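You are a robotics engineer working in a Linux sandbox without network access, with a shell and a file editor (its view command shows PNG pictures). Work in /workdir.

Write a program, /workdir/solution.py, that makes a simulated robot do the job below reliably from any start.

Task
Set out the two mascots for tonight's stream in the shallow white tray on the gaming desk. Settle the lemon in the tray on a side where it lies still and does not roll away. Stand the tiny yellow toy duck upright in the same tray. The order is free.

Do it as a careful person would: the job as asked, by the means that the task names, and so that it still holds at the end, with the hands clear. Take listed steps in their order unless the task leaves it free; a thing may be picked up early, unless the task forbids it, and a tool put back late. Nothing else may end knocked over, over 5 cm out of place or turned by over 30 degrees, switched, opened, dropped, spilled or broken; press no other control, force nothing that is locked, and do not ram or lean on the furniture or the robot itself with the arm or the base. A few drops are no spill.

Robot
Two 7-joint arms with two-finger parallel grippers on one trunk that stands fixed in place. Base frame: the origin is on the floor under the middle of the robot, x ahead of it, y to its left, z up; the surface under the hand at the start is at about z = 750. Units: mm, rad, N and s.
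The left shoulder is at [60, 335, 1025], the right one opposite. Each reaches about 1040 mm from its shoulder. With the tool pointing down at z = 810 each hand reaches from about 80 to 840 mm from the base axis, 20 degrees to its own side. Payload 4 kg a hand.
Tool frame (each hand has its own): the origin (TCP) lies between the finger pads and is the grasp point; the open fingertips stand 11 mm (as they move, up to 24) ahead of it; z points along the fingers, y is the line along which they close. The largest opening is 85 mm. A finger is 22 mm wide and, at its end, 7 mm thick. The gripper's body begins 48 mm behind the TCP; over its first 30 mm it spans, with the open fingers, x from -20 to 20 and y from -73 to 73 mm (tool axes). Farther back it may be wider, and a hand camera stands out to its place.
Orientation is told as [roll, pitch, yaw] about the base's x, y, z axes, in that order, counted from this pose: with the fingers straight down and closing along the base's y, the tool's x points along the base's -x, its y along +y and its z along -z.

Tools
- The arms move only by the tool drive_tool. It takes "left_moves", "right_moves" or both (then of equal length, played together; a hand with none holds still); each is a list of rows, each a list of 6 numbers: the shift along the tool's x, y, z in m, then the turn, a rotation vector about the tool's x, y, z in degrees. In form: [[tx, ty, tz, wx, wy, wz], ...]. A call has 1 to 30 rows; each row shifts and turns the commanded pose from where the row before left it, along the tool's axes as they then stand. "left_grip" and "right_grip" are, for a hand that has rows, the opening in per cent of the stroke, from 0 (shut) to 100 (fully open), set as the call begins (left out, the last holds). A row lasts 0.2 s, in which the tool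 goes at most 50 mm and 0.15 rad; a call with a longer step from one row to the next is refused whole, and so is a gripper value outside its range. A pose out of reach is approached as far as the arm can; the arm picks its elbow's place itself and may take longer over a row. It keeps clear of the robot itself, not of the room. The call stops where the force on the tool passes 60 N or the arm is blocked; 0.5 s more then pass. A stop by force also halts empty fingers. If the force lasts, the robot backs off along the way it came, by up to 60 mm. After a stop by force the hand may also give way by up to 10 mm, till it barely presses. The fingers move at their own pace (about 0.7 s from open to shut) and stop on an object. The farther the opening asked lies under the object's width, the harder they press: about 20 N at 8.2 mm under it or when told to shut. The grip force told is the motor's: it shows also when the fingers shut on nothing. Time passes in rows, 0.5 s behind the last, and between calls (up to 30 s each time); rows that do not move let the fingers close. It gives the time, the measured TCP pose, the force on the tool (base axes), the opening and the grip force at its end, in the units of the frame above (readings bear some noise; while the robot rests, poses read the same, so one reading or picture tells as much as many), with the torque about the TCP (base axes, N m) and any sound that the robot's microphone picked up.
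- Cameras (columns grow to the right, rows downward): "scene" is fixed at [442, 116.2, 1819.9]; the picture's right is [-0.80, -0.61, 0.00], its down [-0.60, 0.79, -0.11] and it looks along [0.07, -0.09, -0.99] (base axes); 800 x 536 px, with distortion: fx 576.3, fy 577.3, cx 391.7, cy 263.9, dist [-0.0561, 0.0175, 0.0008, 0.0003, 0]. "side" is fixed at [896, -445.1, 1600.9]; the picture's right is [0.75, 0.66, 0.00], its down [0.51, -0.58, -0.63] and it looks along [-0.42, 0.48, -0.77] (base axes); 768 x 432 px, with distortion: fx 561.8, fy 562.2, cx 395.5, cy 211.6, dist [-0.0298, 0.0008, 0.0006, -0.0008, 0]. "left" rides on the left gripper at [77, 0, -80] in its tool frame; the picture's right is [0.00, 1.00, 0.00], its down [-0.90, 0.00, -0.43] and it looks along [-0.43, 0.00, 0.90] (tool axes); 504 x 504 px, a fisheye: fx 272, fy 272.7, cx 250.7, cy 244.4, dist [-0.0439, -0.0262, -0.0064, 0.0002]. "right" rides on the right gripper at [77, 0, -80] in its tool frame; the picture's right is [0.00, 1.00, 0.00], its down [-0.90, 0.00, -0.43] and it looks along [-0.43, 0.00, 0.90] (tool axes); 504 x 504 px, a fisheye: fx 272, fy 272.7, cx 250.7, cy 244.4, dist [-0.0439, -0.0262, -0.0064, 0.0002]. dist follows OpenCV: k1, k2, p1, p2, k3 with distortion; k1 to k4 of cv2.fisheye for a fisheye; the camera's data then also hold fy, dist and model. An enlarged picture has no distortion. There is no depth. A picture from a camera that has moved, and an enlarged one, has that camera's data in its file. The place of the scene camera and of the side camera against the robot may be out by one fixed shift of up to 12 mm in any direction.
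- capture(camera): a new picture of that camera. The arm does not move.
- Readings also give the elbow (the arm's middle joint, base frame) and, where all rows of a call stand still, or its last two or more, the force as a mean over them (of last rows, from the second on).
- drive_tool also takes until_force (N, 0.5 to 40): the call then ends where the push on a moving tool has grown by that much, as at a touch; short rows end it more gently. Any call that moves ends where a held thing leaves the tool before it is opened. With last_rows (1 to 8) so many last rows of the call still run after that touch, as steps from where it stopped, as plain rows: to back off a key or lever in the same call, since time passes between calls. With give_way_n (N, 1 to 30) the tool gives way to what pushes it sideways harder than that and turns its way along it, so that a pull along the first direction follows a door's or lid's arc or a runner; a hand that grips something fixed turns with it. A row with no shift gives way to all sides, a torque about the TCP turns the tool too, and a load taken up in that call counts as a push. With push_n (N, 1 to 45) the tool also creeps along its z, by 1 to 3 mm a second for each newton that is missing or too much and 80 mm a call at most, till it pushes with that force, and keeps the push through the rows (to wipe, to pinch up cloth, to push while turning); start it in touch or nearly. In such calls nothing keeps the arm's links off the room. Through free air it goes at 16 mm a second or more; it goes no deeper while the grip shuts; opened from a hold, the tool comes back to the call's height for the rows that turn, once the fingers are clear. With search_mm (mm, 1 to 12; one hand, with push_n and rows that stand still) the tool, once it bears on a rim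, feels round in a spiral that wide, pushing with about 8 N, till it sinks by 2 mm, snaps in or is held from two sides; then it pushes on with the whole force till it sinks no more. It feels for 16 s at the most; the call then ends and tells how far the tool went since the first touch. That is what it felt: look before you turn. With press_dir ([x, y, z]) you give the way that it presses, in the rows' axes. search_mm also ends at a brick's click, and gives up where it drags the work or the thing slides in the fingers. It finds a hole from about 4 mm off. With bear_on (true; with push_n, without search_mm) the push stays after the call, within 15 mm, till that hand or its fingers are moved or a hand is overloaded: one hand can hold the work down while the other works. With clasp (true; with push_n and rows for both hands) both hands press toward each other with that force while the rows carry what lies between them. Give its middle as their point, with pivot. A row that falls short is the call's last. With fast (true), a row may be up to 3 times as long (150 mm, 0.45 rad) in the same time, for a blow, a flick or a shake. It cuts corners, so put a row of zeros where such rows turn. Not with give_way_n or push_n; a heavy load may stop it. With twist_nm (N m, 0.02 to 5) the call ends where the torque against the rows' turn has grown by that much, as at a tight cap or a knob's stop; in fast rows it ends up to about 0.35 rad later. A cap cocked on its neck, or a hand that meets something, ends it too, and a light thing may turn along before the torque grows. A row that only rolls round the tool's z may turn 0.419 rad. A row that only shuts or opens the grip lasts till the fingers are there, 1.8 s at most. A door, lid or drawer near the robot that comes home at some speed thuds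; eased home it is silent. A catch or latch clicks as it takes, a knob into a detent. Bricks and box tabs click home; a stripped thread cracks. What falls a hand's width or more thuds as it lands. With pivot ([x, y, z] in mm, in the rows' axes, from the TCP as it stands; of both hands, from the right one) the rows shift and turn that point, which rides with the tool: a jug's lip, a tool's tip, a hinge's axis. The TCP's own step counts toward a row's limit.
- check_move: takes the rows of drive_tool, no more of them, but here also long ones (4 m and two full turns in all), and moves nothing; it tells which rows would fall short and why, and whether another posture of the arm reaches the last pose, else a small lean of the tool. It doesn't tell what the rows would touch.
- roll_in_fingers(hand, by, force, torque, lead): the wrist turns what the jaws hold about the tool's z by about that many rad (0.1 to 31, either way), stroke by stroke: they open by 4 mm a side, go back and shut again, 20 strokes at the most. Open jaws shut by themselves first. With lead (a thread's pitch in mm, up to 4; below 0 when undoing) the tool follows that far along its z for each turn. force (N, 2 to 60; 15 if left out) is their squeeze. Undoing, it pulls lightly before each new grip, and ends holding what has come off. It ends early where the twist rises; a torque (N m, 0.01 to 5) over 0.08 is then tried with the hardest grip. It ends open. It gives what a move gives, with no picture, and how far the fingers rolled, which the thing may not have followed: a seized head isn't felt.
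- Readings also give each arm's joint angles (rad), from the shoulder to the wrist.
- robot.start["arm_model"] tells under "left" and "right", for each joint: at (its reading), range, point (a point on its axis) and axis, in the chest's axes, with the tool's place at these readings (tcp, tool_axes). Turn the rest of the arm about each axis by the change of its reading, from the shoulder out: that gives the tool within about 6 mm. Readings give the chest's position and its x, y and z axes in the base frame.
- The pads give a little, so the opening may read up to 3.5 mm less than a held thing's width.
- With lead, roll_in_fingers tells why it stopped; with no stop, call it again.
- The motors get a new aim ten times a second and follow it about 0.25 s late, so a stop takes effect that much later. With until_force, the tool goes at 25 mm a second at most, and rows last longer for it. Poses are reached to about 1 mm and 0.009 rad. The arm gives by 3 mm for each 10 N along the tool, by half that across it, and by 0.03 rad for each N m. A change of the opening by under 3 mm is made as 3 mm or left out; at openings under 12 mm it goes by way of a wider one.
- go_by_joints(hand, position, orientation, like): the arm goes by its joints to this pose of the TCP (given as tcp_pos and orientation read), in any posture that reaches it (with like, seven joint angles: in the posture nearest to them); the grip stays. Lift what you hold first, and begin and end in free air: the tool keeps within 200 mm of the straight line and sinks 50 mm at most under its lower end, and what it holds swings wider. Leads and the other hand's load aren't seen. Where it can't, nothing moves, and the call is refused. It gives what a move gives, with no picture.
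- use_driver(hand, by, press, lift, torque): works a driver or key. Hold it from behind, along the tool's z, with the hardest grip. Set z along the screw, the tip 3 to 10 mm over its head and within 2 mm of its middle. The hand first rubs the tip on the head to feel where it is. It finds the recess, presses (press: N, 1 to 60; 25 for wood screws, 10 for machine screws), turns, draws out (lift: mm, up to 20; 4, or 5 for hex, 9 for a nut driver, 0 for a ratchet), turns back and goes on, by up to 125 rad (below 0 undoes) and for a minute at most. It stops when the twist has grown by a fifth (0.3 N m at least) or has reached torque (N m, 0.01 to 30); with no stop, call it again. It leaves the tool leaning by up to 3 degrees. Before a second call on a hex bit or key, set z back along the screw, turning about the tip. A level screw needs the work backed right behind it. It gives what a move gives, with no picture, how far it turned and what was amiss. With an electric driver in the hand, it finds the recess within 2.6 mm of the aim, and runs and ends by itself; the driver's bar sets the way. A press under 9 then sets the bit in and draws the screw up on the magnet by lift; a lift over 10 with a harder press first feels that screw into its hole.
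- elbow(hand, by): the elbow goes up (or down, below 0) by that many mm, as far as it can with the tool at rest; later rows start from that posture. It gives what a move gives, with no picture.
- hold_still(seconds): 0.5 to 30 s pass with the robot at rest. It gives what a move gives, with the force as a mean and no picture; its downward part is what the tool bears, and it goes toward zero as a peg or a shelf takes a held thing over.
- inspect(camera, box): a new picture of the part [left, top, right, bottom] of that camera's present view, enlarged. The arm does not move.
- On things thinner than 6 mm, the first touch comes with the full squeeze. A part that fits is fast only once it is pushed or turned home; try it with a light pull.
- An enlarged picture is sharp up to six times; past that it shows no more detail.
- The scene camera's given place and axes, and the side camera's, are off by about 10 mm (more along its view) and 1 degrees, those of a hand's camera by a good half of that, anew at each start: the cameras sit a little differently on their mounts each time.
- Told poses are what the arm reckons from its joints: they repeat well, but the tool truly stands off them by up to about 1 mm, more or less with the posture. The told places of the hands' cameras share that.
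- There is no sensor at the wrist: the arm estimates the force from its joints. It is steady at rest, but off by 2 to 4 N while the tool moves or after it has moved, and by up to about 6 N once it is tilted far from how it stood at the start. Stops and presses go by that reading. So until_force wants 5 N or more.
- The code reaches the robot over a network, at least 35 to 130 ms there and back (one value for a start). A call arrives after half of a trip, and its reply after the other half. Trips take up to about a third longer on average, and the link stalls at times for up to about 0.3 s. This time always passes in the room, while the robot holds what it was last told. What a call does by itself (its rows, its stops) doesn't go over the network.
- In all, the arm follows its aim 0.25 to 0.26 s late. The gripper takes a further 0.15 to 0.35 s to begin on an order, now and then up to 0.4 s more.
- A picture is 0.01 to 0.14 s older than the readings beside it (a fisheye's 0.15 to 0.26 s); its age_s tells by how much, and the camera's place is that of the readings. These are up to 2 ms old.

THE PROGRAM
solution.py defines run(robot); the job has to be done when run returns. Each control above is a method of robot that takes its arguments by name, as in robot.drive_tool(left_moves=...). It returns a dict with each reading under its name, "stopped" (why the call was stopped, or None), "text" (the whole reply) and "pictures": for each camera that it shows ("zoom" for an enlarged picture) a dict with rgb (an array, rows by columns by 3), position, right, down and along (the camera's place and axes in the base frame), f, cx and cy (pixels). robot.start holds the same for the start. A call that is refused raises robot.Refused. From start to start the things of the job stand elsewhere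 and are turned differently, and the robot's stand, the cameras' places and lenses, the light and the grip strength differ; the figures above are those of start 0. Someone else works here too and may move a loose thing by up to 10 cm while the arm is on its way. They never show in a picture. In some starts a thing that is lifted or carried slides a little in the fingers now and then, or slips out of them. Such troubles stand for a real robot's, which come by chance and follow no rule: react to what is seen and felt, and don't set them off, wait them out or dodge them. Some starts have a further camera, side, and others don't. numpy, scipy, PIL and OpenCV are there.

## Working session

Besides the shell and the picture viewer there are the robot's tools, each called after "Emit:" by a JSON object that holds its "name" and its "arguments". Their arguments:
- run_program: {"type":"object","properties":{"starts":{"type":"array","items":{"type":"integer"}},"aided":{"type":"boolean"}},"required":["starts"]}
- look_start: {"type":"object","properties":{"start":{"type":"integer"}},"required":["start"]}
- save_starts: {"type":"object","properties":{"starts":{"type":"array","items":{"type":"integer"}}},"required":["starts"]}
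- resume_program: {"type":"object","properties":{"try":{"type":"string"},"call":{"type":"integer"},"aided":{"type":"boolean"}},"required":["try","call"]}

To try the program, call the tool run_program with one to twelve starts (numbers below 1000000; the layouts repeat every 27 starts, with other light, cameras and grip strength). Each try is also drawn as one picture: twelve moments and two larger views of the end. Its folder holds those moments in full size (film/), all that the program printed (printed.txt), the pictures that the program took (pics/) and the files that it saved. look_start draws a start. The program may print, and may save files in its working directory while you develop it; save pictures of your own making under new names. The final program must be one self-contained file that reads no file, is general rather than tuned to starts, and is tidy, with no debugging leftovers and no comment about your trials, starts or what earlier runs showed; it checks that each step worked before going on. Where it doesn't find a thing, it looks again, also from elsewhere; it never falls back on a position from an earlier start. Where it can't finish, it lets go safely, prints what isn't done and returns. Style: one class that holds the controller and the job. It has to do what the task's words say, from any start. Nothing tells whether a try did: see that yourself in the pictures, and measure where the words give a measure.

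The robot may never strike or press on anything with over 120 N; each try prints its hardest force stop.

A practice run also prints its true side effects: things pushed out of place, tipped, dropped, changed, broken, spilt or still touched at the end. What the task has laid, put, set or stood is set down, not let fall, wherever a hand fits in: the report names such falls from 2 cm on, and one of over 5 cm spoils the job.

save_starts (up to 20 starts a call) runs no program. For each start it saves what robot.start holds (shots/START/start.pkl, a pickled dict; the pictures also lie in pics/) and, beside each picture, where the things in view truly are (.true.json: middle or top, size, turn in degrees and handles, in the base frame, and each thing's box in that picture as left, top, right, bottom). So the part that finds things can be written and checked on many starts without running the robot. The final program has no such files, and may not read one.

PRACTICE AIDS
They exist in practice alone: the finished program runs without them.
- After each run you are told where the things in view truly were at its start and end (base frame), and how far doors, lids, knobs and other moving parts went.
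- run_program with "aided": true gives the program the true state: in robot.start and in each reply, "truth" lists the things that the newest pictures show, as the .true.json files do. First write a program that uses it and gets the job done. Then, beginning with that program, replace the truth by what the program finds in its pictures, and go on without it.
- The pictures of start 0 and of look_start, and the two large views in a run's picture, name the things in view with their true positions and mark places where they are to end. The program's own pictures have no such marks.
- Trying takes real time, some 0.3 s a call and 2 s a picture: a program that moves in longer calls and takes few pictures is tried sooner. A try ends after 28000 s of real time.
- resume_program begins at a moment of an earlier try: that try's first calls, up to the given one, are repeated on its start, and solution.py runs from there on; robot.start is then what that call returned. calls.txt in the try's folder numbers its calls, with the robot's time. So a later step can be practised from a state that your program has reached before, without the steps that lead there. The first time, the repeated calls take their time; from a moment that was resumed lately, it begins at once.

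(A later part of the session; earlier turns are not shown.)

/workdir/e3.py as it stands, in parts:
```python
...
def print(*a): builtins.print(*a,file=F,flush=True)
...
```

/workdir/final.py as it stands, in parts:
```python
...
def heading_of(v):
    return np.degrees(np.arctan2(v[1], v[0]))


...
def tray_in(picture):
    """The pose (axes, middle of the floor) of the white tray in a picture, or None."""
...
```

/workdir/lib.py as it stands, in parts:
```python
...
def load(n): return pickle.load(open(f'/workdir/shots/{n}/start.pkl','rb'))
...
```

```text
truly, at the end (base frame, mm): lemon middle [312.0, -161.0, 781.0], turned -178.0 degrees; badge blanks tray top [340.0, -160.0, 753.0], turned -90.0 degrees; toy duck middle [382.0, -162.0, 766.0], turned 52.0 degrees; midi keyboard g three key middle [507.0, -449.0, 777.0], turned to -0.0 degrees (shut 0.0, open 4.0); midi keyboard a three key middle [507.0, -469.0, 777.0], turned to -0.0 degrees (shut 0.0, open 4.0); midi keyboard f three key middle [512.0, -428.0, 777.0], turned to -0.0 degrees (shut 0.0, open 4.0); monitor mono key middle [535.0, 144.0, 790.0], slid to -0.0 (shut 0.0, open 3.0); midi keyboard g sharp three key middle [533.0, -459.0, 783.0], turned to -0.0 degrees (shut 0.0, open 4.0); midi keyboard f sharp three key middle [533.0, -440.0, 783.0], turned to -0.0 degrees (shut 0.0, open 4.0); midi keyboard e three key middle [512.0, -411.0, 777.0], turned to -0.0 degrees (shut 0.0, open 4.0); midi keyboard b three key middle [512.0, -490.0, 777.0], turned to -0.0 degrees (shut 0.0, open 4.0); midi keyboard a sharp three key middle [533.0, -479.0, 783.0], turned to -0.0 degrees (shut 0.0, open 4.0); midi keyboard d three key middle [507.0, -391.0, 777.0], turned to -0.0 degrees (shut 0.0, open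 4.0); midi keyboard c four key middle [512.0, -507.0, 777.0], turned to -0.0 degrees (shut 0.0, open 4.0); midi keyboard d sharp three key middle [533.0, -400.0, 783.0], turned to -0.0 degrees (shut 0.0, open 4.0); stream pad intro key middle [402.0, 124.0, 772.0], slid to -0.0 (shut 0.0, open 3.0)
truly, parts that move: midi keyboard c sharp three key turns from 0 (shut) to 4 (open) degrees: -0 at the start, -0 to -0 on the way, -0 at the end; midi keyboard c three key turns from 0 (shut) to 4 (open) degrees: -0 at the start, -0 to -0 on the way, -0 at the end; midi keyboard d three key turns from 0 (shut) to 4 (open) degrees: -0 at the start, -0 to -0 on the way, -0 at the end; midi keyboard d sharp three key turns from 0 (shut) to 4 (open) degrees: -0 at the start, -0 to -0 on the way, -0 at the end; midi keyboard e three key turns from 0 (shut) to 4 (open) degrees: -0 at the start, -0 to -0 on the way, -0 at the end; midi keyboard f three key turns from 0 (shut) to 4 (open) degrees: -0 at the start, -0 to -0 on the way, -0 at the end; midi keyboard f sharp three key turns from 0 (shut) to 4 (open) degrees: -0 at the start, -0 to -0 on the way, -0 at the end; midi keyboard g three key turns from 0 (shut) to 4 (open) degrees: -0 at the start, -0 to -0 on the way, -0 at the end
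The duck stands in the tray.
The lemon lies still in the tray.

start 129: the program ran to its end; ended at 132 s after 110 calls; force stops 0; side effects: none; picture: runs/031_start129/film.png
truly, at the start (base frame, mm): lemon middle [364.0, -311.0, 778.0], turned -3.0 degrees; badge blanks tray top [340.0, -160.0, 753.0], turned -90.0 degrees; toy duck middle [710.0, 236.0, 862.0], turned -57.0 degrees; monitor mono key middle [535.0, 144.0, 790.0], slid to -0.0 (shut 0.0, open 3.0); stream pad desk key middle [400.0, 98.0, 772.0], slid to -0.0 (shut 0.0, open 3.0); stream pad booth key middle [398.0, 71.0, 772.0], slid to -0.0 (shut 0.0, open 3.0); stream pad intro key middle [402.0, 124.0, 772.0], slid to -0.0 (shut 0.0, open 3.0); stream pad break key middle [396.0, 45.0, 772.0], slid to -0.0 (shut 0.0, open 3.0); stream pad cam one key middle [374.0, 100.0, 772.0], slid to -0.0 (shut 0.0, open 3.0); stream pad cam two key middle [372.0, 73.0, 772.0], slid to -0.0 (shut 0.0, open 3.0); stream pad live key middle [404.0, 151.0, 772.0], slid to -0.0 (shut 0.0, open 3.0); headphone level knob middle [594.0, 151.0, 808.0], turned to 40.0 degrees (shut 0.0, open 270.0); stream pad clip key middle [376.0, 126.0, 772.0], slid to -0.0 (shut 0.0, open 3.0); stream pad end key middle [394.0, 18.0, 772.0], slid to -0.0 (shut 0.0, open 3.0); stream pad chat key middle [370.0, 47.0, 772.0], slid to -0.0 (shut 0.0, open 3.0); stream pad mute key middle [378.0, 152.0, 772.0], slid to -0.0 (shut 0.0, open 3.0)
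truly, at the end (base frame, mm): lemon middle [311.0, -161.0, 781.0], turned 3.0 degrees; badge blanks tray top [340.0, -160.0, 753.0], turned -90.0 degrees; toy duck middle [384.0, -160.0, 766.0], turned -111.0 degrees; midi keyboard g three key middle [507.0, -449.0, 777.0], turned to -0.0 degrees (shut 0.0, open 4.0); midi keyboard a three key middle [507.0, -469.0, 777.0], turned to -0.0 degrees (shut 0.0, open 4.0); monitor mono key middle [535.0, 144.0, 790.0], slid to -0.0 (shut 0.0, open 3.0); midi keyboard f three key middle [512.0, -428.0, 777.0], turned to -0.0 degrees (shut 0.0, open 4.0); midi keyboard g sharp three key middle [533.0, -459.0, 783.0], turned to -0.0 degrees (shut 0.0, open 4.0); midi keyboard f sharp three key middle [533.0, -439.0, 783.0], turned to -0.0 degrees (shut 0.0, open 4.0); midi keyboard e three key middle [512.0, -411.0, 777.0], turned to -0.0 degrees (shut 0.0, open 4.0); midi keyboard b three key middle [512.0, -490.0, 777.0], turned to -0.0 degrees (shut 0.0, open 4.0); midi keyboard a sharp three key middle [533.0, -479.0, 783.0], turned to -0.0 degrees (shut 0.0, open 4.0); midi keyboard d three key middle [507.0, -390.0, 777.0], turned to -0.0 degrees (shut 0.0, open 4.0); midi keyboard c four key middle [512.0, -507.0, 777.0], turned to -0.0 degrees (shut 0.0, open 4.0); stream pad intro key middle [402.0, 124.0, 772.0], slid to -0.0 (shut 0.0, open 3.0); stream pad desk key middle [400.0, 98.0, 772.0], slid to -0.0 (shut 0.0, open 3.0)
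truly, parts that move: monitor mono key slides from 0 (shut) to 3 (open) mm: -0 at the start, -0 to -0 on the way, -0 at the end; stream pad desk key slides from 0 (shut) to 3 (open) mm: -0 at the start, -0 to -0 on the way, -0 at the end; stream pad booth key slides from 0 (shut) to 3 (open) mm: -0 at the start, -0 to -0 on the way, -0 at the end; stream pad intro key slides from 0 (shut) to 3 (open) mm: -0 at the start, -0 to -0 on the way, -0 at the end; stream pad break key slides from 0 (shut) to 3 (open) mm: -0 at the start, -0 to -0 on the way, -0 at the end; stream pad cam one key slides from 0 (shut) to 3 (open) mm: -0 at the start, -0 to -0 on the way, -0 at the end; stream pad cam two key slides from 0 (shut) to 3 (open) mm: -0 at the start, -0 to -0 on the way, -0 at the end; stream pad live key slides from 0 (shut) to 3 (open) mm: -0 at the start, -0 to -0 on the way, -0 at the end
The duck stands in the tray.
The lemon lies still in the tray.
```

```bash
cd /workdir && ls runs/031_start123 && ls runs/031_start123/film && for s in 120 121 122 123 124 125 126 127 128 129; do ls runs/031_start$s/pics | grep zoom | grep png | tail -2 | tr '\n' ' '; echo; done; cut -c1-150 runs/031_start123/calls.txt | sed -n 25,75p
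```

```text
calls.txt
film
film.png
pics
printed.txt
solution.py
00_0s.png
01_17s.png
02_33s.png
03_49s.png
04_68s.png
05_84s.png
06_104s.png
07_137s.png
08_163s.png
09_193s.png
10_231s.png
11_263s.png
135_zoom.png 137_zoom.png 
127_zoom.png 129_zoom.png 
126_zoom.png 128_zoom.png 
218_zoom.png 220_zoom.png 
125_zoom.png 127_zoom.png 
133_zoom.png 135_zoom.png 
129_zoom.png 131_zoom.png 
124_zoom.png 126_zoom.png 
128_zoom.png 130_zoom.png 
125_zoom.png 127_zoom.png 
25 26.6 s inspect
26 26.7 s inspect
27 27.9 s go_by_joints
28 28.7 s drive_tool
29 28.8 s capture
30 28.9 s inspect
31 31.2 s drive_tool
32 31.3 s capture
33 31.4 s inspect
34 33.3 s drive_tool
35 33.4 s capture
36 33.5 s inspect
37 34.4 s drive_tool
38 37.6 s drive_tool
39 38.4 s drive_tool
40 39.6 s drive_tool
41 40.4 s drive_tool
42 41.5 s go_by_joints
43 42.5 s go_by_joints
44 44.0 s go_by_joints
45 46.1 s hold_still
46 47.5 s drive_tool
47 49.5 s go_by_joints
48 51.3 s go_by_joints
49 51.4 s capture
50 52.0 s capture
51 52.2 s inspect
52 52.9 s inspect
53 55.6 s go_by_joints
54 57.4 s go_by_joints
55 57.5 s capture
56 57.6 s inspect
57 62.6 s drive_tool
58 64.1 s go_by_joints
59 66.2 s go_by_joints
60 67.9 s go_by_joints
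61 70.5 s go_by_joints
62 71.8 s drive_tool
63 73.2 s drive_tool
64 73.3 s capture
65 73.4 s inspect
66 75.8 s drive_tool
67 75.9 s capture
68 76.0 s inspect
69 77.9 s drive_tool
70 78.0 s capture
71 78.1 s inspect
72 78.9 s drive_tool
73 81.9 s drive_tool
74 82.7 s drive_tool
75 84.4 s drive_tool
```

View /workdir/runs/031_start123/film.png

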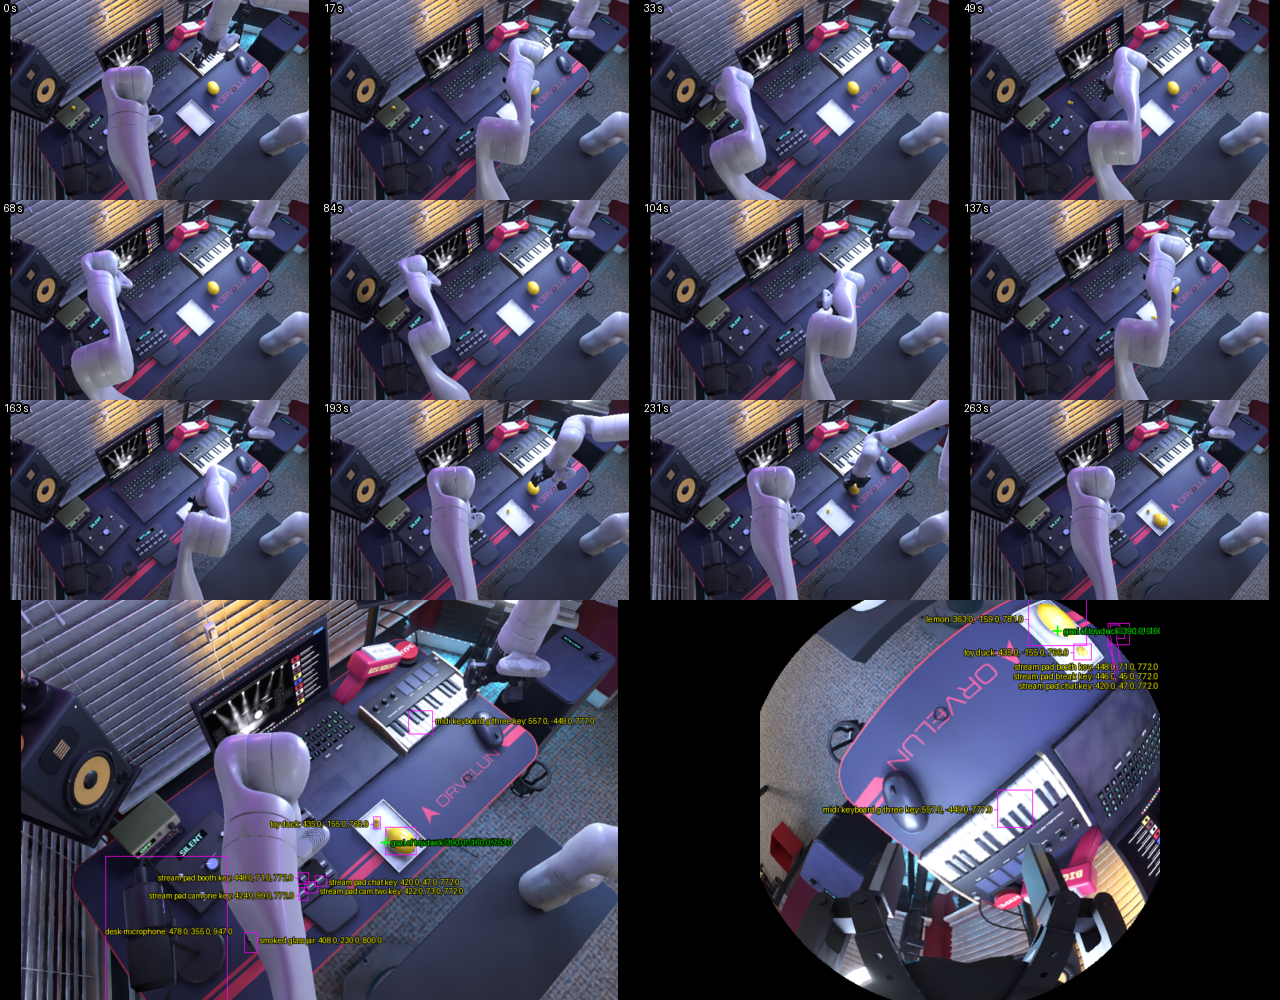

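```bash
cd /workdir && cat > t40.py <<'E'
import sys,glob,cv2,numpy as np
rows=[]
for d in sorted(glob.glob('runs/%s_start*'%sys.argv[1])):
    z=sorted(glob.glob(d+'/pics/*_zoom.png'))[-3:]
    r=sorted(glob.glob(d+'/pics/*_right.png'))[-1]
    ims=[cv2.resize(cv2.imread(r)[40:340,100:400],(220,220))]+[cv2.resize(cv2.imread(f),(220,220),interpolation=cv2.INTER_AREA) for f in z[-2:]]
    im=np.hstack(ims); cv2.putText(im,d.split('start')[1],(4,20),0,0.7,(0,255,0),2); rows.append(im)
if len(rows)%2: rows.append(rows[-1]*0)
cv2.imwrite('v/ends_%s.png'%sys.argv[1],np.vstack([np.hstack(rows[i:i+2]) for i in range(0,len(rows),2)]))
E
python t40.py 031; cut -c1-150 runs/031_start127/calls.txt | tr '\n' ';'
```

```text
1 2.0 s go_by_joints;2 4.4 s go_by_joints;3 4.5 s capture;4 6.2 s go_by_joints;5 6.3 s capture;6 8.5 s go_by_joints;7 10.4 s drive_tool;8 11.8 s drive_tool;9 12.9 s hold_still;10 13.0 s capture;11 13.2 s inspect;12 14.5 s drive_tool;13 16.0 s go_by_joints;14 16.1 s capture;15 16.8 s capture;16 16.9 s inspect;17 19.2 s go_by_joints;18 21.2 s go_by_joints;19 21.3 s capture;20 21.4 s inspect;21 23.2 s go_by_joints;22 24.1 s drive_tool;23 24.2 s capture;24 24.5 s inspect;25 26.9 s drive_tool;26 27.0 s capture;27 27.1 s inspect;28 29.1 s drive_tool;29 29.2 s capture;30 29.3 s inspect;31 30.2 s drive_tool;32 33.4 s drive_tool;33 34.5 s drive_tool;34 35.7 s drive_tool;35 36.5 s drive_tool;36 37.9 s go_by_joints;37 39.0 s go_by_joints;38 40.2 s go_by_joints;39 41.5 s go_by_joints;40 43.1 s go_by_joints;41 45.2 s go_by_joints;42 47.3 s go_by_joints;43 48.4 s go_by_joints;44 50.0 s go_by_joints;45 50.1 s capture;46 50.2 s inspect;47 52.0 s go_by_joints;48 53.1 s drive_tool;49 56.4 s drive_tool;50 57.2 s drive_tool;51 58.4 s drive_tool;52 60.2 s drive_tool;53 62.3 s hold_still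;54 63.7 s drive_tool;55 66.1 s go_by_joints;56 68.3 s go_by_joints;57 68.4 s capture;58 69.0 s capture;59 69.2 s inspect;60 72.3 s go_by_joints;61 74.1 s go_by_joints;62 76.5 s go_by_joints;63 78.3 s drive_tool;64 80.0 s drive_tool;65 81.1 s hold_still;66 81.2 s capture;67 81.3 s inspect;68 82.9 s drive_tool;69 84.4 s go_by_joints;70 84.6 s capture;71 85.2 s capture;72 85.3 s inspect;73 88.5 s go_by_joints;74 88.6 s capture;75 88.7 s inspect;76 90.3 s go_by_joints;77 91.7 s drive_tool;78 91.8 s capture;79 91.9 s inspect;80 94.7 s drive_tool;81 94.8 s capture;82 94.9 s inspect;83 97.8 s drive_tool;84 97.9 s capture;85 98.0 s inspect;86 98.9 s drive_tool;87 100.1 s drive_tool;88 101.3 s drive_tool;89 102.5 s drive_tool;90 103.8 s drive_tool;91 105.2 s drive_tool;92 108.6 s drive_tool;93 110.4 s drive_tool;94 112.7 s drive_tool;95 114.0 s drive_tool;96 115.8 s drive_tool;97 117.2 s drive_tool;98 118.7 s go_by_joints;99 118.8 s capture;100 119.5 s capture;101 119.6 s inspect;102 122.3 s hold_still;103 122.5 s capture;104 122.7 s inspect;105 122.8 s capture;106 122.9 s inspect;107 125.5 s go_by_joints;108 127.2 s go_by_joints;
```

View /workdir/v/ends_031.png

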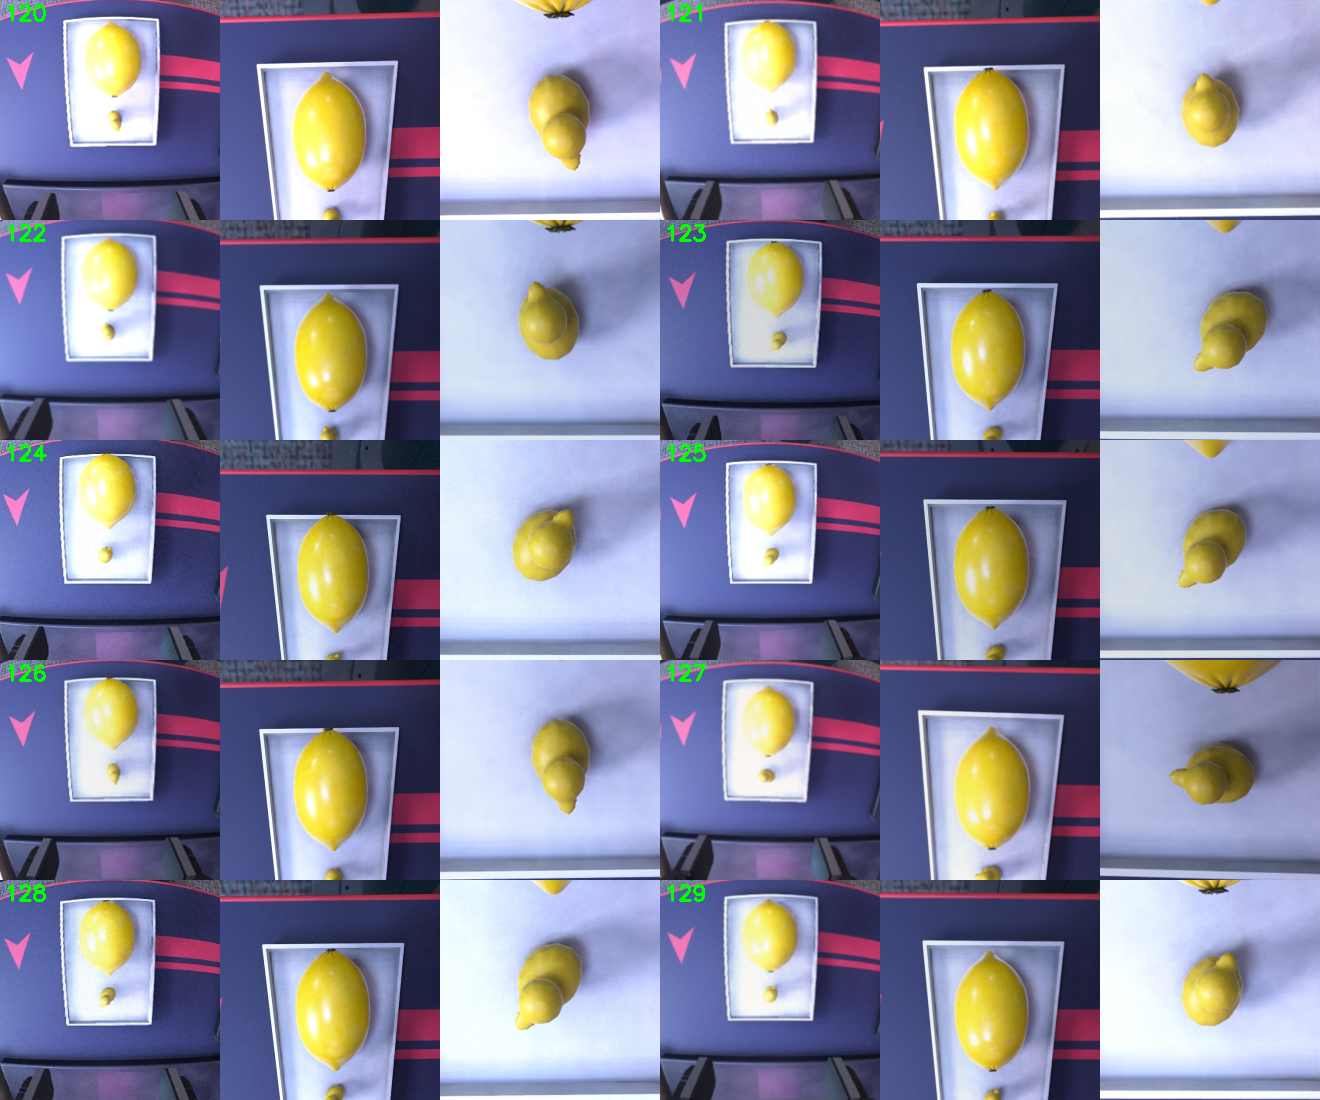

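```bash
cd /workdir && cat > t41.py <<'E'
import sys,glob,json,cv2,numpy as np
import final as S
d=sys.argv[1]
for f in sorted(glob.glob(d+'/pics/*_left.png')+glob.glob(d+'/pics/*_right.png')):
    j=json.load(open(f[:-4]+'.json')); 
    p=dict(j); p['rgb']=cv2.imread(f)[...,::-1].copy(); p['position']=np.array(p['position'],float)
    if p['along'][2]>-0.85 or abs(p['position'][2]-998)>8: continue
    t=S.tray_in(p)
    if t: print(f.split('/')[-1], t[1].round(1), round(S.heading_of(t[0][:,0]),1))
E
python t41.py runs/031_start127; echo; python t41.py runs/031_start128
```

```text
006_left.png [ 340.9 -164.6  753. ] 0.2
016_left.png [ 341.1 -164.3  753. ] 0.3
017_left.png [ 340.8 -164.3  753. ] 0.2
068_left.png [ 339.1 -167.5  753. ] -0.4
069_left.png [ 339.3 -167.7  753. ] -0.4
084_right.png [ 341.9 -167.4  753. ] -1.6
085_right.png [ 341.2 -167.3  753. ] -1.6
089_right.png [ 344.1 -177.4  753. ] -1.4
119_right.png [ 341.1 -168.1  753. ] -1.6
120_right.png [ 341.2 -167.8  753. ] -1.7
123_right.png [ 341.3 -167.8  753. ] -1.7
125_right.png [ 341.3 -167.8  753. ] -1.7

010_left.png [ 337.4 -153.7  753. ] 0.3
021_left.png [ 337.5 -153.4  753. ] 0.3
022_left.png [ 337.3 -153.5  753. ] 0.3
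074_left.png [ 337.3 -153.5  753. ] 0.2
075_left.png [ 337.4 -153.6  753. ] 0.2
089_right.png [ 339.3 -165.9  753. ] 0.2
090_right.png [ 338.4 -166.   753. ] 0.2
094_right.png [ 337.6 -173.1  753. ] 0.0
123_right.png [ 338.4 -165.8  753. ] 0.1
124_right.png [ 338.5 -165.9  753. ] 0.1
127_right.png [ 338.5 -165.9  753. ] 0.1
129_right.png [ 338.5 -165.8  753. ] 0.1
```

Emit:
{"name": "run_program", "arguments": {"starts": [130,131,132,133,134,135,136,137,138,139]}}

```text
start 130: the program ran to its end; ended at 187 s after 148 calls; force stops 0; side effects: none; picture: runs/032_start130/film.png
truly, at the start (base frame, mm): lemon middle [425.0, -439.0, 778.0], turned -90.0 degrees; badge blanks tray top [340.0, -160.0, 753.0], turned -90.0 degrees; toy duck middle [732.0, 222.0, 862.0], turned 94.0 degrees; headphone level knob middle [594.0, 151.0, 808.0], turned to 40.0 degrees (shut 0.0, open 270.0); monitor mono key middle [535.0, 144.0, 790.0], slid to -0.0 (shut 0.0, open 3.0); monitor volume knob middle [554.0, 212.0, 803.0], turned to 90.0 degrees (shut 0.0, open 270.0); monitor controller middle [575.0, 215.0, 781.0], turned -82.0 degrees; interface gain knob middle [680.0, 230.0, 829.0], turned to 0.0 degrees (shut 0.0, open 270.0); stream pad desk key middle [400.0, 98.0, 772.0], slid to -0.0 (shut 0.0, open 3.0); stream pad intro key middle [402.0, 124.0, 772.0], slid to -0.0 (shut 0.0, open 3.0); stream pad booth key middle [398.0, 71.0, 772.0], slid to -0.0 (shut 0.0, open 3.0); laptop undo key middle [602.0, -32.0, 774.0], slid to -0.0 (shut 0.0, open 3.0); stream pad live key middle [404.0, 150.0, 772.0], slid to -0.0 (shut 0.0, open 3.0); input trim knob middle [576.0, 282.0, 808.0], turned to 130.0 degrees (shut 0.0, open 270.0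); stream pad break key middle [396.0, 45.0, 772.0], slid to -0.0 (shut 0.0, open 3.0); monitor mute key middle [517.0, 272.0, 790.0], slid to -0.0 (shut 0.0, open 3.0)
truly, at the end (base frame, mm): lemon middle [311.0, -162.0, 781.0], turned -180.0 degrees; badge blanks tray top [340.0, -160.0, 753.0], turned -90.0 degrees; toy duck middle [386.0, -162.0, 766.0], turned 57.0 degrees; midi keyboard g three key middle [507.0, -449.0, 777.0], turned to -0.0 degrees (shut 0.0, open 4.0); midi keyboard a three key middle [507.0, -469.0, 777.0], turned to -0.0 degrees (shut 0.0, open 4.0); midi keyboard f three key middle [512.0, -428.0, 777.0], turned to -0.0 degrees (shut 0.0, open 4.0); monitor mono key middle [535.0, 144.0, 790.0], slid to -0.0 (shut 0.0, open 3.0); midi keyboard g sharp three key middle [533.0, -459.0, 783.0], turned to -0.0 degrees (shut 0.0, open 4.0); midi keyboard f sharp three key middle [533.0, -440.0, 783.0], turned to -0.0 degrees (shut 0.0, open 4.0); midi keyboard b three key middle [512.0, -490.0, 777.0], turned to -0.0 degrees (shut 0.0, open 4.0); midi keyboard e three key middle [512.0, -411.0, 777.0], turned to -0.0 degrees (shut 0.0, open 4.0); midi keyboard a sharp three key middle [533.0, -479.0, 783.0], turned to -0.0 degrees (shut 0.0, open 4.0); midi keyboard d three key middle [507.0, -391.0, 777.0], turned to -0.0 degrees (shut 0.0, open 4.0); midi keyboard c four key middle [512.0, -507.0, 777.0], turned to -0.0 degrees (shut 0.0, open 4.0); midi keyboard d sharp three key middle [533.0, -400.0, 783.0], turned to -0.0 degrees (shut 0.0, open 4.0); stream pad intro key middle [402.0, 124.0, 772.0], slid to -0.0 (shut 0.0, open 3.0)
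truly, parts that move: headphone level knob turns from 0 (shut) to 270 (open) degrees: 40 at the start, 40 to 40 on the way, 40 at the end; monitor mono key slides from 0 (shut) to 3 (open) mm: -0 at the start, -0 to -0 on the way, -0 at the end; monitor volume knob turns from 0 (shut) to 270 (open) degrees: 90 at the start, 90 to 90 on the way, 90 at the end; interface gain knob turns from 0 (shut) to 270 (open) degrees: 0 at the start, 0 to 0 on the way, 0 at the end; stream pad desk key slides from 0 (shut) to 3 (open) mm: -0 at the start, -0 to -0 on the way, -0 at the end; stream pad intro key slides from 0 (shut) to 3 (open) mm: -0 at the start, -0 to -0 on the way, -0 at the end; stream pad booth key slides from 0 (shut) to 3 (open) mm: -0 at the start, -0 to -0 on the way, -0 at the end; laptop undo key slides from 0 (shut) to 3 (open) mm: -0 at the start, -0 to -0 on the way, -0 at the end
The duck did not arrive in the fingers; looking for it again.
The duck stands in the tray.
The lemon lies still in the tray.

start 131: the program ran to its end; ended at 133 s after 108 calls; force stops 0; side effects: none; picture: runs/032_start131/film.png
truly, at the start (base frame, mm): lemon middle [276.0, -259.0, 778.0], turned -11.0 degrees; badge blanks tray top [340.0, -110.0, 753.0], turned -90.0 degrees; toy duck middle [695.0, 364.0, 862.0], turned 169.0 degrees; midi keyboard c three key middle [512.0, -320.0, 777.0], turned to -0.0 degrees (shut 0.0, open 4.0); laptop save key middle [602.0, -182.0, 774.0], slid to -0.0 (shut 0.0, open 3.0); midi keyboard c sharp three key middle [533.0, -331.0, 783.0], turned to -0.0 degrees (shut 0.0, open 4.0); laptop record key middle [602.0, -142.0, 774.0], slid to -0.0 (shut 0.0, open 3.0); midi keyboard d three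 key middle [507.0, -341.0, 777.0], turned to -0.0 degrees (shut 0.0, open 4.0); midi keyboard d sharp three key middle [533.0, -350.0, 783.0], turned to -0.0 degrees (shut 0.0, open 4.0); midi keyboard tone knob middle [617.0, -332.0, 797.0], turned to 0.0 degrees (shut 0.0, open 270.0); midi keyboard e three key middle [512.0, -361.0, 777.0], turned to -0.0 degrees (shut 0.0, open 4.0); midi keyboard space knob middle [617.0, -366.0, 797.0], turned to 60.0 degrees (shut 0.0, open 270.0); midi keyboard f three key middle [512.0, -378.0, 777.0], turned to -0.0 degrees (shut 0.0, open 4.0); desk microphone middle [428.0, 405.0, 947.0], turned -28.0 degrees; midi keyboard f sharp three key middle [533.0, -390.0, 783.0], turned to -0.0 degrees (shut 0.0, open 4.0); laptop lid middle [761.0, -92.0, 910.0], turned to 95.0 degrees (shut 0.0, open 95.0)
truly, at the end (base frame, mm): lemon middle [310.0, -110.0, 781.0], turned 3.0 degrees; badge blanks tray top [340.0, -110.0, 753.0], turned -90.0 degrees; toy duck middle [385.0, -108.0, 766.0], turned 103.0 degrees; midi keyboard d four key middle [507.0, -478.0, 777.0], turned to -0.0 degrees (shut 0.0, open 4.0); midi keyboard c four key middle [512.0, -457.0, 777.0], turned to -0.0 degrees (shut 0.0, open 4.0); midi keyboard b three key middle [512.0, -440.0, 777.0], turned to -0.0 degrees (shut 0.0, open 4.0); midi keyboard a three key middle [507.0, -419.0, 777.0], turned to -0.0 degrees (shut 0.0, open 4.0); midi keyboard c sharp four key middle [533.0, -468.0, 783.0], turned to -0.0 degrees (shut 0.0, open 4.0); midi keyboard a sharp three key middle [533.0, -429.0, 783.0], turned to -0.0 degrees (shut 0.0, open 4.0); midi keyboard g three key middle [507.0, -399.0, 777.0], turned to -0.0 degrees (shut 0.0, open 4.0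); midi keyboard e four key middle [512.0, -499.0, 777.0], turned to -0.0 degrees (shut 0.0, open 4.0); midi keyboard d sharp four key middle [533.0, -488.0, 783.0], turned to -0.0 degrees (shut 0.0, open 4.0); midi keyboard g sharp three key middle [533.0, -409.0, 783.0], turned to -0.0 degrees (shut 0.0, open 4.0); stream pad booth key middle [398.0, 121.0, 772.0], slid to -0.0 (shut 0.0, open 3.0); midi keyboard f four key middle [512.0, -516.0, 777.0], turned to -0.0 degrees (shut 0.0, open 4.0); stream pad break key middle [396.0, 95.0, 772.0], slid to -0.0 (shut 0.0, open 3.0)
truly, parts that move: midi keyboard c three key turns from 0 (shut) to 4 (open) degrees: -0 at the start, -0 to -0 on the way, -0 at the end; laptop save key slides from 0 (shut) to 3 (open) mm: -0 at the start, -0 to -0 on the way, -0 at the end; midi keyboard c sharp three key turns from 0 (shut) to 4 (open) degrees: -0 at the start, -0 to -0 on the way, -0 at the end; laptop record key slides from 0 (shut) to 3 (open) mm: -0 at the start, -0 to -0 on the way, -0 at the end; midi keyboard d three key turns from 0 (shut) to 4 (open) degrees: -0 at the start, -0 to -0 on the way, -0 at the end; midi keyboard d sharp three key turns from 0 (shut) to 4 (open) degrees: -0 at the start, -0 to -0 on the way, -0 at the end; midi keyboard tone knob turns from 0 (shut) to 270 (open) degrees: 0 at the start, 0 to 0 on the way, 0 at the end; midi keyboard e three key turns from 0 (shut) to 4 (open) degrees: -0 at the start, -0 to -0 on the way, -0 at the end
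The duck stands in the tray.
The lemon lies still in the tray.

start 132: the program ran to its end; ended at 175 s after 111 calls; force stops 0; side effects: none; picture: runs/032_start132/film.png
truly, at the start (base frame, mm): lemon middle [441.0, -499.0, 778.0], turned -93.0 degrees; badge blanks tray top [390.0, -210.0, 753.0], turned -90.0 degrees; toy duck middle [761.0, 184.0, 862.0], turned -107.0 degrees; stream pad chat key middle [420.0, -3.0, 772.0], slid to -0.0 (shut 0.0, open 3.0); stream pad cam two key middle [422.0, 23.0, 772.0], slid to -0.0 (shut 0.0, open 3.0); midi keyboard c three key middle [562.0, -419.0, 777.0], turned to -0.0 degrees (shut 0.0, open 4.0); stream pad ads key middle [418.0, -30.0, 772.0], slid to -0.0 (shut 0.0, open 3.0); midi keyboard d three key middle [557.0, -440.0, 777.0], turned to -0.0 degrees (shut 0.0, open 4.0); stream pad cam one key middle [424.0, 50.0, 772.0], slid to -0.0 (shut 0.0, open 3.0); midi keyboard c sharp three key middle [583.0, -431.0, 783.0], turned to -0.0 degrees (shut 0.0, open 4.0); stream pad break key middle [446.0, -5.0, 772.0], slid to -0.0 (shut 0.0, open 3.0); stream pad booth key middle [448.0, 21.0, 772.0], slid to -0.0 (shut 0.0, open 3.0); stream pad end key middle [444.0, -32.0, 772.0], slid to -0.0 (shut 0.0, open 3.0); midi keyboard d sharp three key middle [583.0, -450.0, 783.0], turned to -0.0 degrees (shut 0.0, open 4.0); midi keyboard e three key middle [562.0, -461.0, 777.0], turned to -0.0 degrees (shut 0.0, open 4.0); stream pad desk key middle [450.0, 48.0, 772.0], slid to -0.0 (shut 0.0, open 3.0)
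truly, at the end (base frame, mm): lemon middle [360.0, -212.0, 781.0], turned -180.0 degrees; badge blanks tray top [390.0, -210.0, 753.0], turned -90.0 degrees; toy duck middle [435.0, -208.0, 766.0], turned -128.0 degrees; desk microphone middle [478.0, 305.0, 947.0], turned -28.0 degrees; smoked glass jar middle [408.0, 180.0, 800.0], turned -90.0 degrees; stream pad live key middle [454.0, 101.0, 772.0], slid to -0.0 (shut 0.0, open 3.0); stream pad mute key middle [428.0, 102.0, 772.0], slid to -0.0 (shut 0.0, open 3.0); stream pad intro key middle [452.0, 74.0, 772.0], slid to -0.0 (shut 0.0, open 3.0); stream pad clip key middle [426.0, 76.0, 772.0], slid to -0.0 (shut 0.0, open 3.0); stream pad desk key middle [450.0, 48.0, 772.0], slid to -0.0 (shut 0.0, open 3.0); stream pad cam one key middle [424.0, 50.0, 772.0], slid to -0.0 (shut 0.0, open 3.0); stream pad booth key middle [448.0, 21.0, 772.0], slid to -0.0 (shut 0.0, open 3.0); midi keyboard d three key middle [557.0, -440.0, 777.0], turned to -0.0 degrees (shut 0.0, open 4.0); stream pad cam two key middle [422.0, 23.0, 772.0], slid to -0.0 (shut 0.0, open 3.0); monitor mono key middle [585.0, 94.0, 790.0], slid to -0.0 (shut 0.0, open 3.0); midi keyboard e three key middle [562.0, -461.0, 777.0], turned to -0.0 degrees (shut 0.0, open 4.0)
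truly, parts that move: stream pad chat key slides from 0 (shut) to 3 (open) mm: -0 at the start, -0 to -0 on the way, -0 at the end; stream pad cam two key slides from 0 (shut) to 3 (open) mm: -0 at the start, -0 to -0 on the way, -0 at the end; midi keyboard c three key turns from 0 (shut) to 4 (open) degrees: -0 at the start, -0 to -0 on the way, -0 at the end; stream pad ads key slides from 0 (shut) to 3 (open) mm: -0 at the start, -0 to -0 on the way, -0 at the end; midi keyboard d three key turns from 0 (shut) to 4 (open) degrees: -0 at the start, -0 to -0 on the way, -0 at the end; stream pad cam one key slides from 0 (shut) to 3 (open) mm: -0 at the start, -0 to -0 on the way, -0 at the end; midi keyboard c sharp three key turns from 0 (shut) to 4 (open) degrees: -0 at the start, -0 to -0 on the way, -0 at the end; stream pad break key slides from 0 (shut) to 3 (open) mm: -0 at the start, -0 to -0 on the way, -0 at the end
The duck stands in the tray.
The lemon lies still in the tray.

start 133: the program ran to its end; ended at 131 s after 114 calls; force stops 0; side effects: none; picture: runs/032_start133/film.png
truly, at the start (base frame, mm): lemon middle [356.0, -294.0, 778.0], turned -72.0 degrees; badge blanks tray top [340.0, -110.0, 753.0], turned -90.0 degrees; toy duck middle [726.0, 281.0, 862.0], turned -167.0 degrees; midi keyboard tone knob middle [617.0, -332.0, 797.0], turned to 0.0 degrees (shut 0.0, open 270.0); midi keyboard c sharp three key middle [533.0, -331.0, 783.0], turned to -0.0 degrees (shut 0.0, open 4.0); midi keyboard d sharp three key middle [533.0, -350.0, 783.0], turned to -0.0 degrees (shut 0.0, open 4.0); midi keyboard space knob middle [617.0, -366.0, 797.0], turned to 60.0 degrees (shut 0.0, open 270.0); midi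 keyboard c three key middle [512.0, -320.0, 777.0], turned to -0.0 degrees (shut 0.0, open 4.0); midi keyboard d three key middle [507.0, -341.0, 777.0], turned to -0.0 degrees (shut 0.0, open 4.0); headphone level knob middle [594.0, 201.0, 808.0], turned to 40.0 degrees (shut 0.0, open 270.0); midi keyboard e three key middle [512.0, -361.0, 777.0], turned to -0.0 degrees (shut 0.0, open 4.0); midi keyboard f sharp three key middle [533.0, -390.0, 783.0], turned to -0.0 degrees (shut 0.0, open 4.0); midi keyboard drive knob middle [617.0, -400.0, 797.0], turned to 120.0 degrees (shut 0.0, open 270.0); monitor mono key middle [535.0, 194.0, 790.0], slid to -0.0 (shut 0.0, open 3.0); midi keyboard f three key middle [512.0, -378.0, 777.0], turned to -0.0 degrees (shut 0.0, open 4.0); midi keyboard g sharp three key middle [533.0, -409.0, 783.0], turned to -0.0 degrees (shut 0.0, open 4.0)
truly, at the end (base frame, mm): lemon middle [312.0, -112.0, 781.0], turned 1.0 degrees; badge blanks tray top [340.0, -110.0, 753.0], turned -90.0 degrees; toy duck middle [384.0, -109.0, 766.0], turned 118.0 degrees; midi keyboard d four key middle [507.0, -478.0, 777.0], turned to -0.0 degrees (shut 0.0, open 4.0); midi keyboard c four key middle [512.0, -457.0, 777.0], turned to -0.0 degrees (shut 0.0, open 4.0); midi keyboard b three key middle [512.0, -440.0, 777.0], turned to -0.0 degrees (shut 0.0, open 4.0); midi keyboard a three key middle [507.0, -419.0, 777.0], turned to -0.0 degrees (shut 0.0, open 4.0); midi keyboard c sharp four key middle [533.0, -468.0, 783.0], turned to -0.0 degrees (shut 0.0, open 4.0); midi keyboard a sharp three key middle [533.0, -429.0, 783.0], turned to -0.0 degrees (shut 0.0, open 4.0); midi keyboard g three key middle [507.0, -399.0, 777.0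], turned to -0.0 degrees (shut 0.0, open 4.0); midi keyboard e four key middle [512.0, -499.0, 777.0], turned to -0.0 degrees (shut 0.0, open 4.0); midi keyboard d sharp four key middle [533.0, -488.0, 783.0], turned to -0.0 degrees (shut 0.0, open 4.0); midi keyboard g sharp three key middle [533.0, -409.0, 783.0], turned to -0.0 degrees (shut 0.0, open 4.0); stream pad booth key middle [398.0, 121.0, 772.0], slid to -0.0 (shut 0.0, open 3.0); midi keyboard f four key middle [512.0, -516.0, 777.0], turned to -0.0 degrees (shut 0.0, open 4.0); stream pad break key middle [396.0, 95.0, 772.0], slid to -0.0 (shut 0.0, open 3.0)
truly, parts that move: midi keyboard tone knob turns from 0 (shut) to 270 (open) degrees: 0 at the start, 0 to 0 on the way, 0 at the end; midi keyboard c sharp three key turns from 0 (shut) to 4 (open) degrees: -0 at the start, -0 to -0 on the way, -0 at the end; midi keyboard d sharp three key turns from 0 (shut) to 4 (open) degrees: -0 at the start, -0 to -0 on the way, -0 at the end; midi keyboard space knob turns from 0 (shut) to 270 (open) degrees: 60 at the start, 60 to 60 on the way, 60 at the end; midi keyboard c three key turns from 0 (shut) to 4 (open) degrees: -0 at the start, -0 to -0 on the way, -0 at the end; midi keyboard d three key turns from 0 (shut) to 4 (open) degrees: -0 at the start, -0 to -0 on the way, -0 at the end; headphone level knob turns from 0 (shut) to 270 (open) degrees: 40 at the start, 40 to 40 on the way, 40 at the end; midi keyboard e three key turns from 0 (shut) to 4 (open) degrees: -0 at the start, -0 to -0 on the way, -0 at the end
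The duck stands in the tray.
The lemon lies still in the tray.

start 134: the program ran to its end; ended at 163 s after 117 calls; force stops 0; side effects: none; picture: runs/032_start134/film.png
truly, at the start (base frame, mm): lemon middle [327.0, -371.0, 778.0], turned 112.0 degrees; badge blanks tray top [390.0, -210.0, 753.0], turned -90.0 degrees; toy duck middle [773.0, 185.0, 862.0], turned -61.0 degrees; midi keyboard c three key middle [562.0, -420.0, 777.0], turned to -0.0 degrees (shut 0.0, open 4.0); midi keyboard c sharp three key middle [583.0, -431.0, 783.0], turned to -0.0 degrees (shut 0.0, open 4.0); midi keyboard d three key middle [557.0, -441.0, 777.0], turned to -0.0 degrees (shut 0.0, open 4.0); midi keyboard d sharp three key middle [583.0, -450.0, 783.0], turned to -0.0 degrees (shut 0.0, open 4.0); midi keyboard e three key middle [562.0, -461.0, 777.0], turned to -0.0 degrees (shut 0.0, open 4.0); midi keyboard f three key middle [562.0, -478.0, 777.0], turned to -0.0 degrees (shut 0.0, open 4.0); headphone level knob middle [644.0, 101.0, 808.0], turned to 40.0 degrees (shut 0.0, open 270.0); monitor mono key middle [585.0, 94.0, 790.0], slid to -0.0 (shut 0.0, open 3.0); midi keyboard f sharp three key middle [583.0, -490.0, 783.0], turned to -0.0 degrees (shut 0.0, open 4.0); desk microphone middle [478.0, 305.0, 947.0], turned -28.0 degrees; midi keyboard tone knob middle [667.0, -432.0, 797.0], turned to 0.0 degrees (shut 0.0, open 270.0); midi keyboard g three key middle [557.0, -499.0, 777.0], turned to -0.0 degrees (shut 0.0, open 4.0); monitor volume knob middle [604.0, 162.0, 803.0], turned to 90.0 degrees (shut 0.0, open 270.0)
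truly, at the end (base frame, mm): lemon middle [359.0, -215.0, 781.0], turned -174.0 degrees; badge blanks tray top [390.0, -210.0, 753.0], turned -90.0 degrees; toy duck middle [432.0, -210.0, 766.0], turned -125.0 degrees; desk microphone middle [478.0, 305.0, 947.0], turned -28.0 degrees; smoked glass jar middle [408.0, 180.0, 800.0], turned -90.0 degrees; stream pad live key middle [454.0, 100.0, 772.0], slid to -0.0 (shut 0.0, open 3.0); stream pad mute key middle [428.0, 102.0, 772.0], slid to -0.0 (shut 0.0, open 3.0); stream pad intro key middle [452.0, 74.0, 772.0], slid to -0.0 (shut 0.0, open 3.0); stream pad clip key middle [426.0, 76.0, 772.0], slid to -0.0 (shut 0.0, open 3.0); stream pad desk key middle [450.0, 48.0, 772.0], slid to -0.0 (shut 0.0, open 3.0); stream pad cam one key middle [424.0, 49.0, 772.0], slid to -0.0 (shut 0.0, open 3.0); stream pad booth key middle [448.0, 21.0, 772.0], slid to -0.0 (shut 0.0, open 3.0); stream pad cam two key middle [422.0, 23.0, 772.0], slid to -0.0 (shut 0.0, open 3.0); midi keyboard d three key middle [557.0, -441.0, 777.0], turned to -0.0 degrees (shut 0.0, open 4.0); monitor mono key middle [585.0, 94.0, 790.0], slid to -0.0 (shut 0.0, open 3.0); midi keyboard e three key middle [562.0, -461.0, 777.0], turned to -0.0 degrees (shut 0.0, open 4.0)
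truly, parts that move: midi keyboard c three key turns from 0 (shut) to 4 (open) degrees: -0 at the start, -0 to -0 on the way, -0 at the end; midi keyboard c sharp three key turns from 0 (shut) to 4 (open) degrees: -0 at the start, -0 to -0 on the way, -0 at the end; midi keyboard d three key turns from 0 (shut) to 4 (open) degrees: -0 at the start, -0 to -0 on the way, -0 at the end; midi keyboard d sharp three key turns from 0 (shut) to 4 (open) degrees: -0 at the start, -0 to -0 on the way, -0 at the end; midi keyboard e three key turns from 0 (shut) to 4 (open) degrees: -0 at the start, -0 to -0 on the way, -0 at the end; midi keyboard f three key turns from 0 (shut) to 4 (open) degrees: -0 at the start, -0 to -0 on the way, -0 at the end; headphone level knob turns from 0 (shut) to 270 (open) degrees: 40 at the start, 40 to 40 on the way, 40 at the end; monitor mono key slides from 0 (shut) to 3 (open) mm: -0 at the start, -0 to -0 on the way, -0 at the end
The duck stands in the tray.
The lemon lies still in the tray.

start 135: the program ran to its end; ended at 142 s after 124 calls; force stops 0; side effects: none; picture: runs/032_start135/film.png
truly, at the start (base frame, mm): lemon middle [468.0, -309.0, 778.0], turned -76.0 degrees; badge blanks tray top [390.0, -110.0, 753.0], turned -90.0 degrees; toy duck middle [778.0, 284.0, 862.0], turned 16.0 degrees; monitor mono key middle [585.0, 194.0, 790.0], slid to -0.0 (shut 0.0, open 3.0); headphone level knob middle [644.0, 201.0, 808.0], turned to 40.0 degrees (shut 0.0, open 270.0); stream pad booth key middle [448.0, 121.0, 772.0], slid to -0.0 (shut 0.0, open 3.0); stream pad desk key middle [450.0, 148.0, 772.0], slid to -0.0 (shut 0.0, open 3.0); stream pad break key middle [446.0, 95.0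, 772.0], slid to -0.0 (shut 0.0, open 3.0); stream pad intro key middle [452.0, 174.0, 772.0], slid to -0.0 (shut 0.0, open 3.0); monitor volume knob middle [604.0, 262.0, 803.0], turned to 90.0 degrees (shut 0.0, open 270.0); stream pad end key middle [444.0, 68.0, 772.0], slid to -0.0 (shut 0.0, open 3.0); stream pad live key middle [454.0, 200.0, 772.0], slid to -0.0 (shut 0.0, open 3.0); stream pad cam two key middle [422.0, 123.0, 772.0], slid to -0.0 (shut 0.0, open 3.0); stream pad cam one key middle [424.0, 149.0, 772.0], slid to -0.0 (shut 0.0, open 3.0); stream pad chat key middle [420.0, 97.0, 772.0], slid to -0.0 (shut 0.0, open 3.0); stream pad clip key middle [426.0, 176.0, 772.0], slid to -0.0 (shut 0.0, open 3.0)
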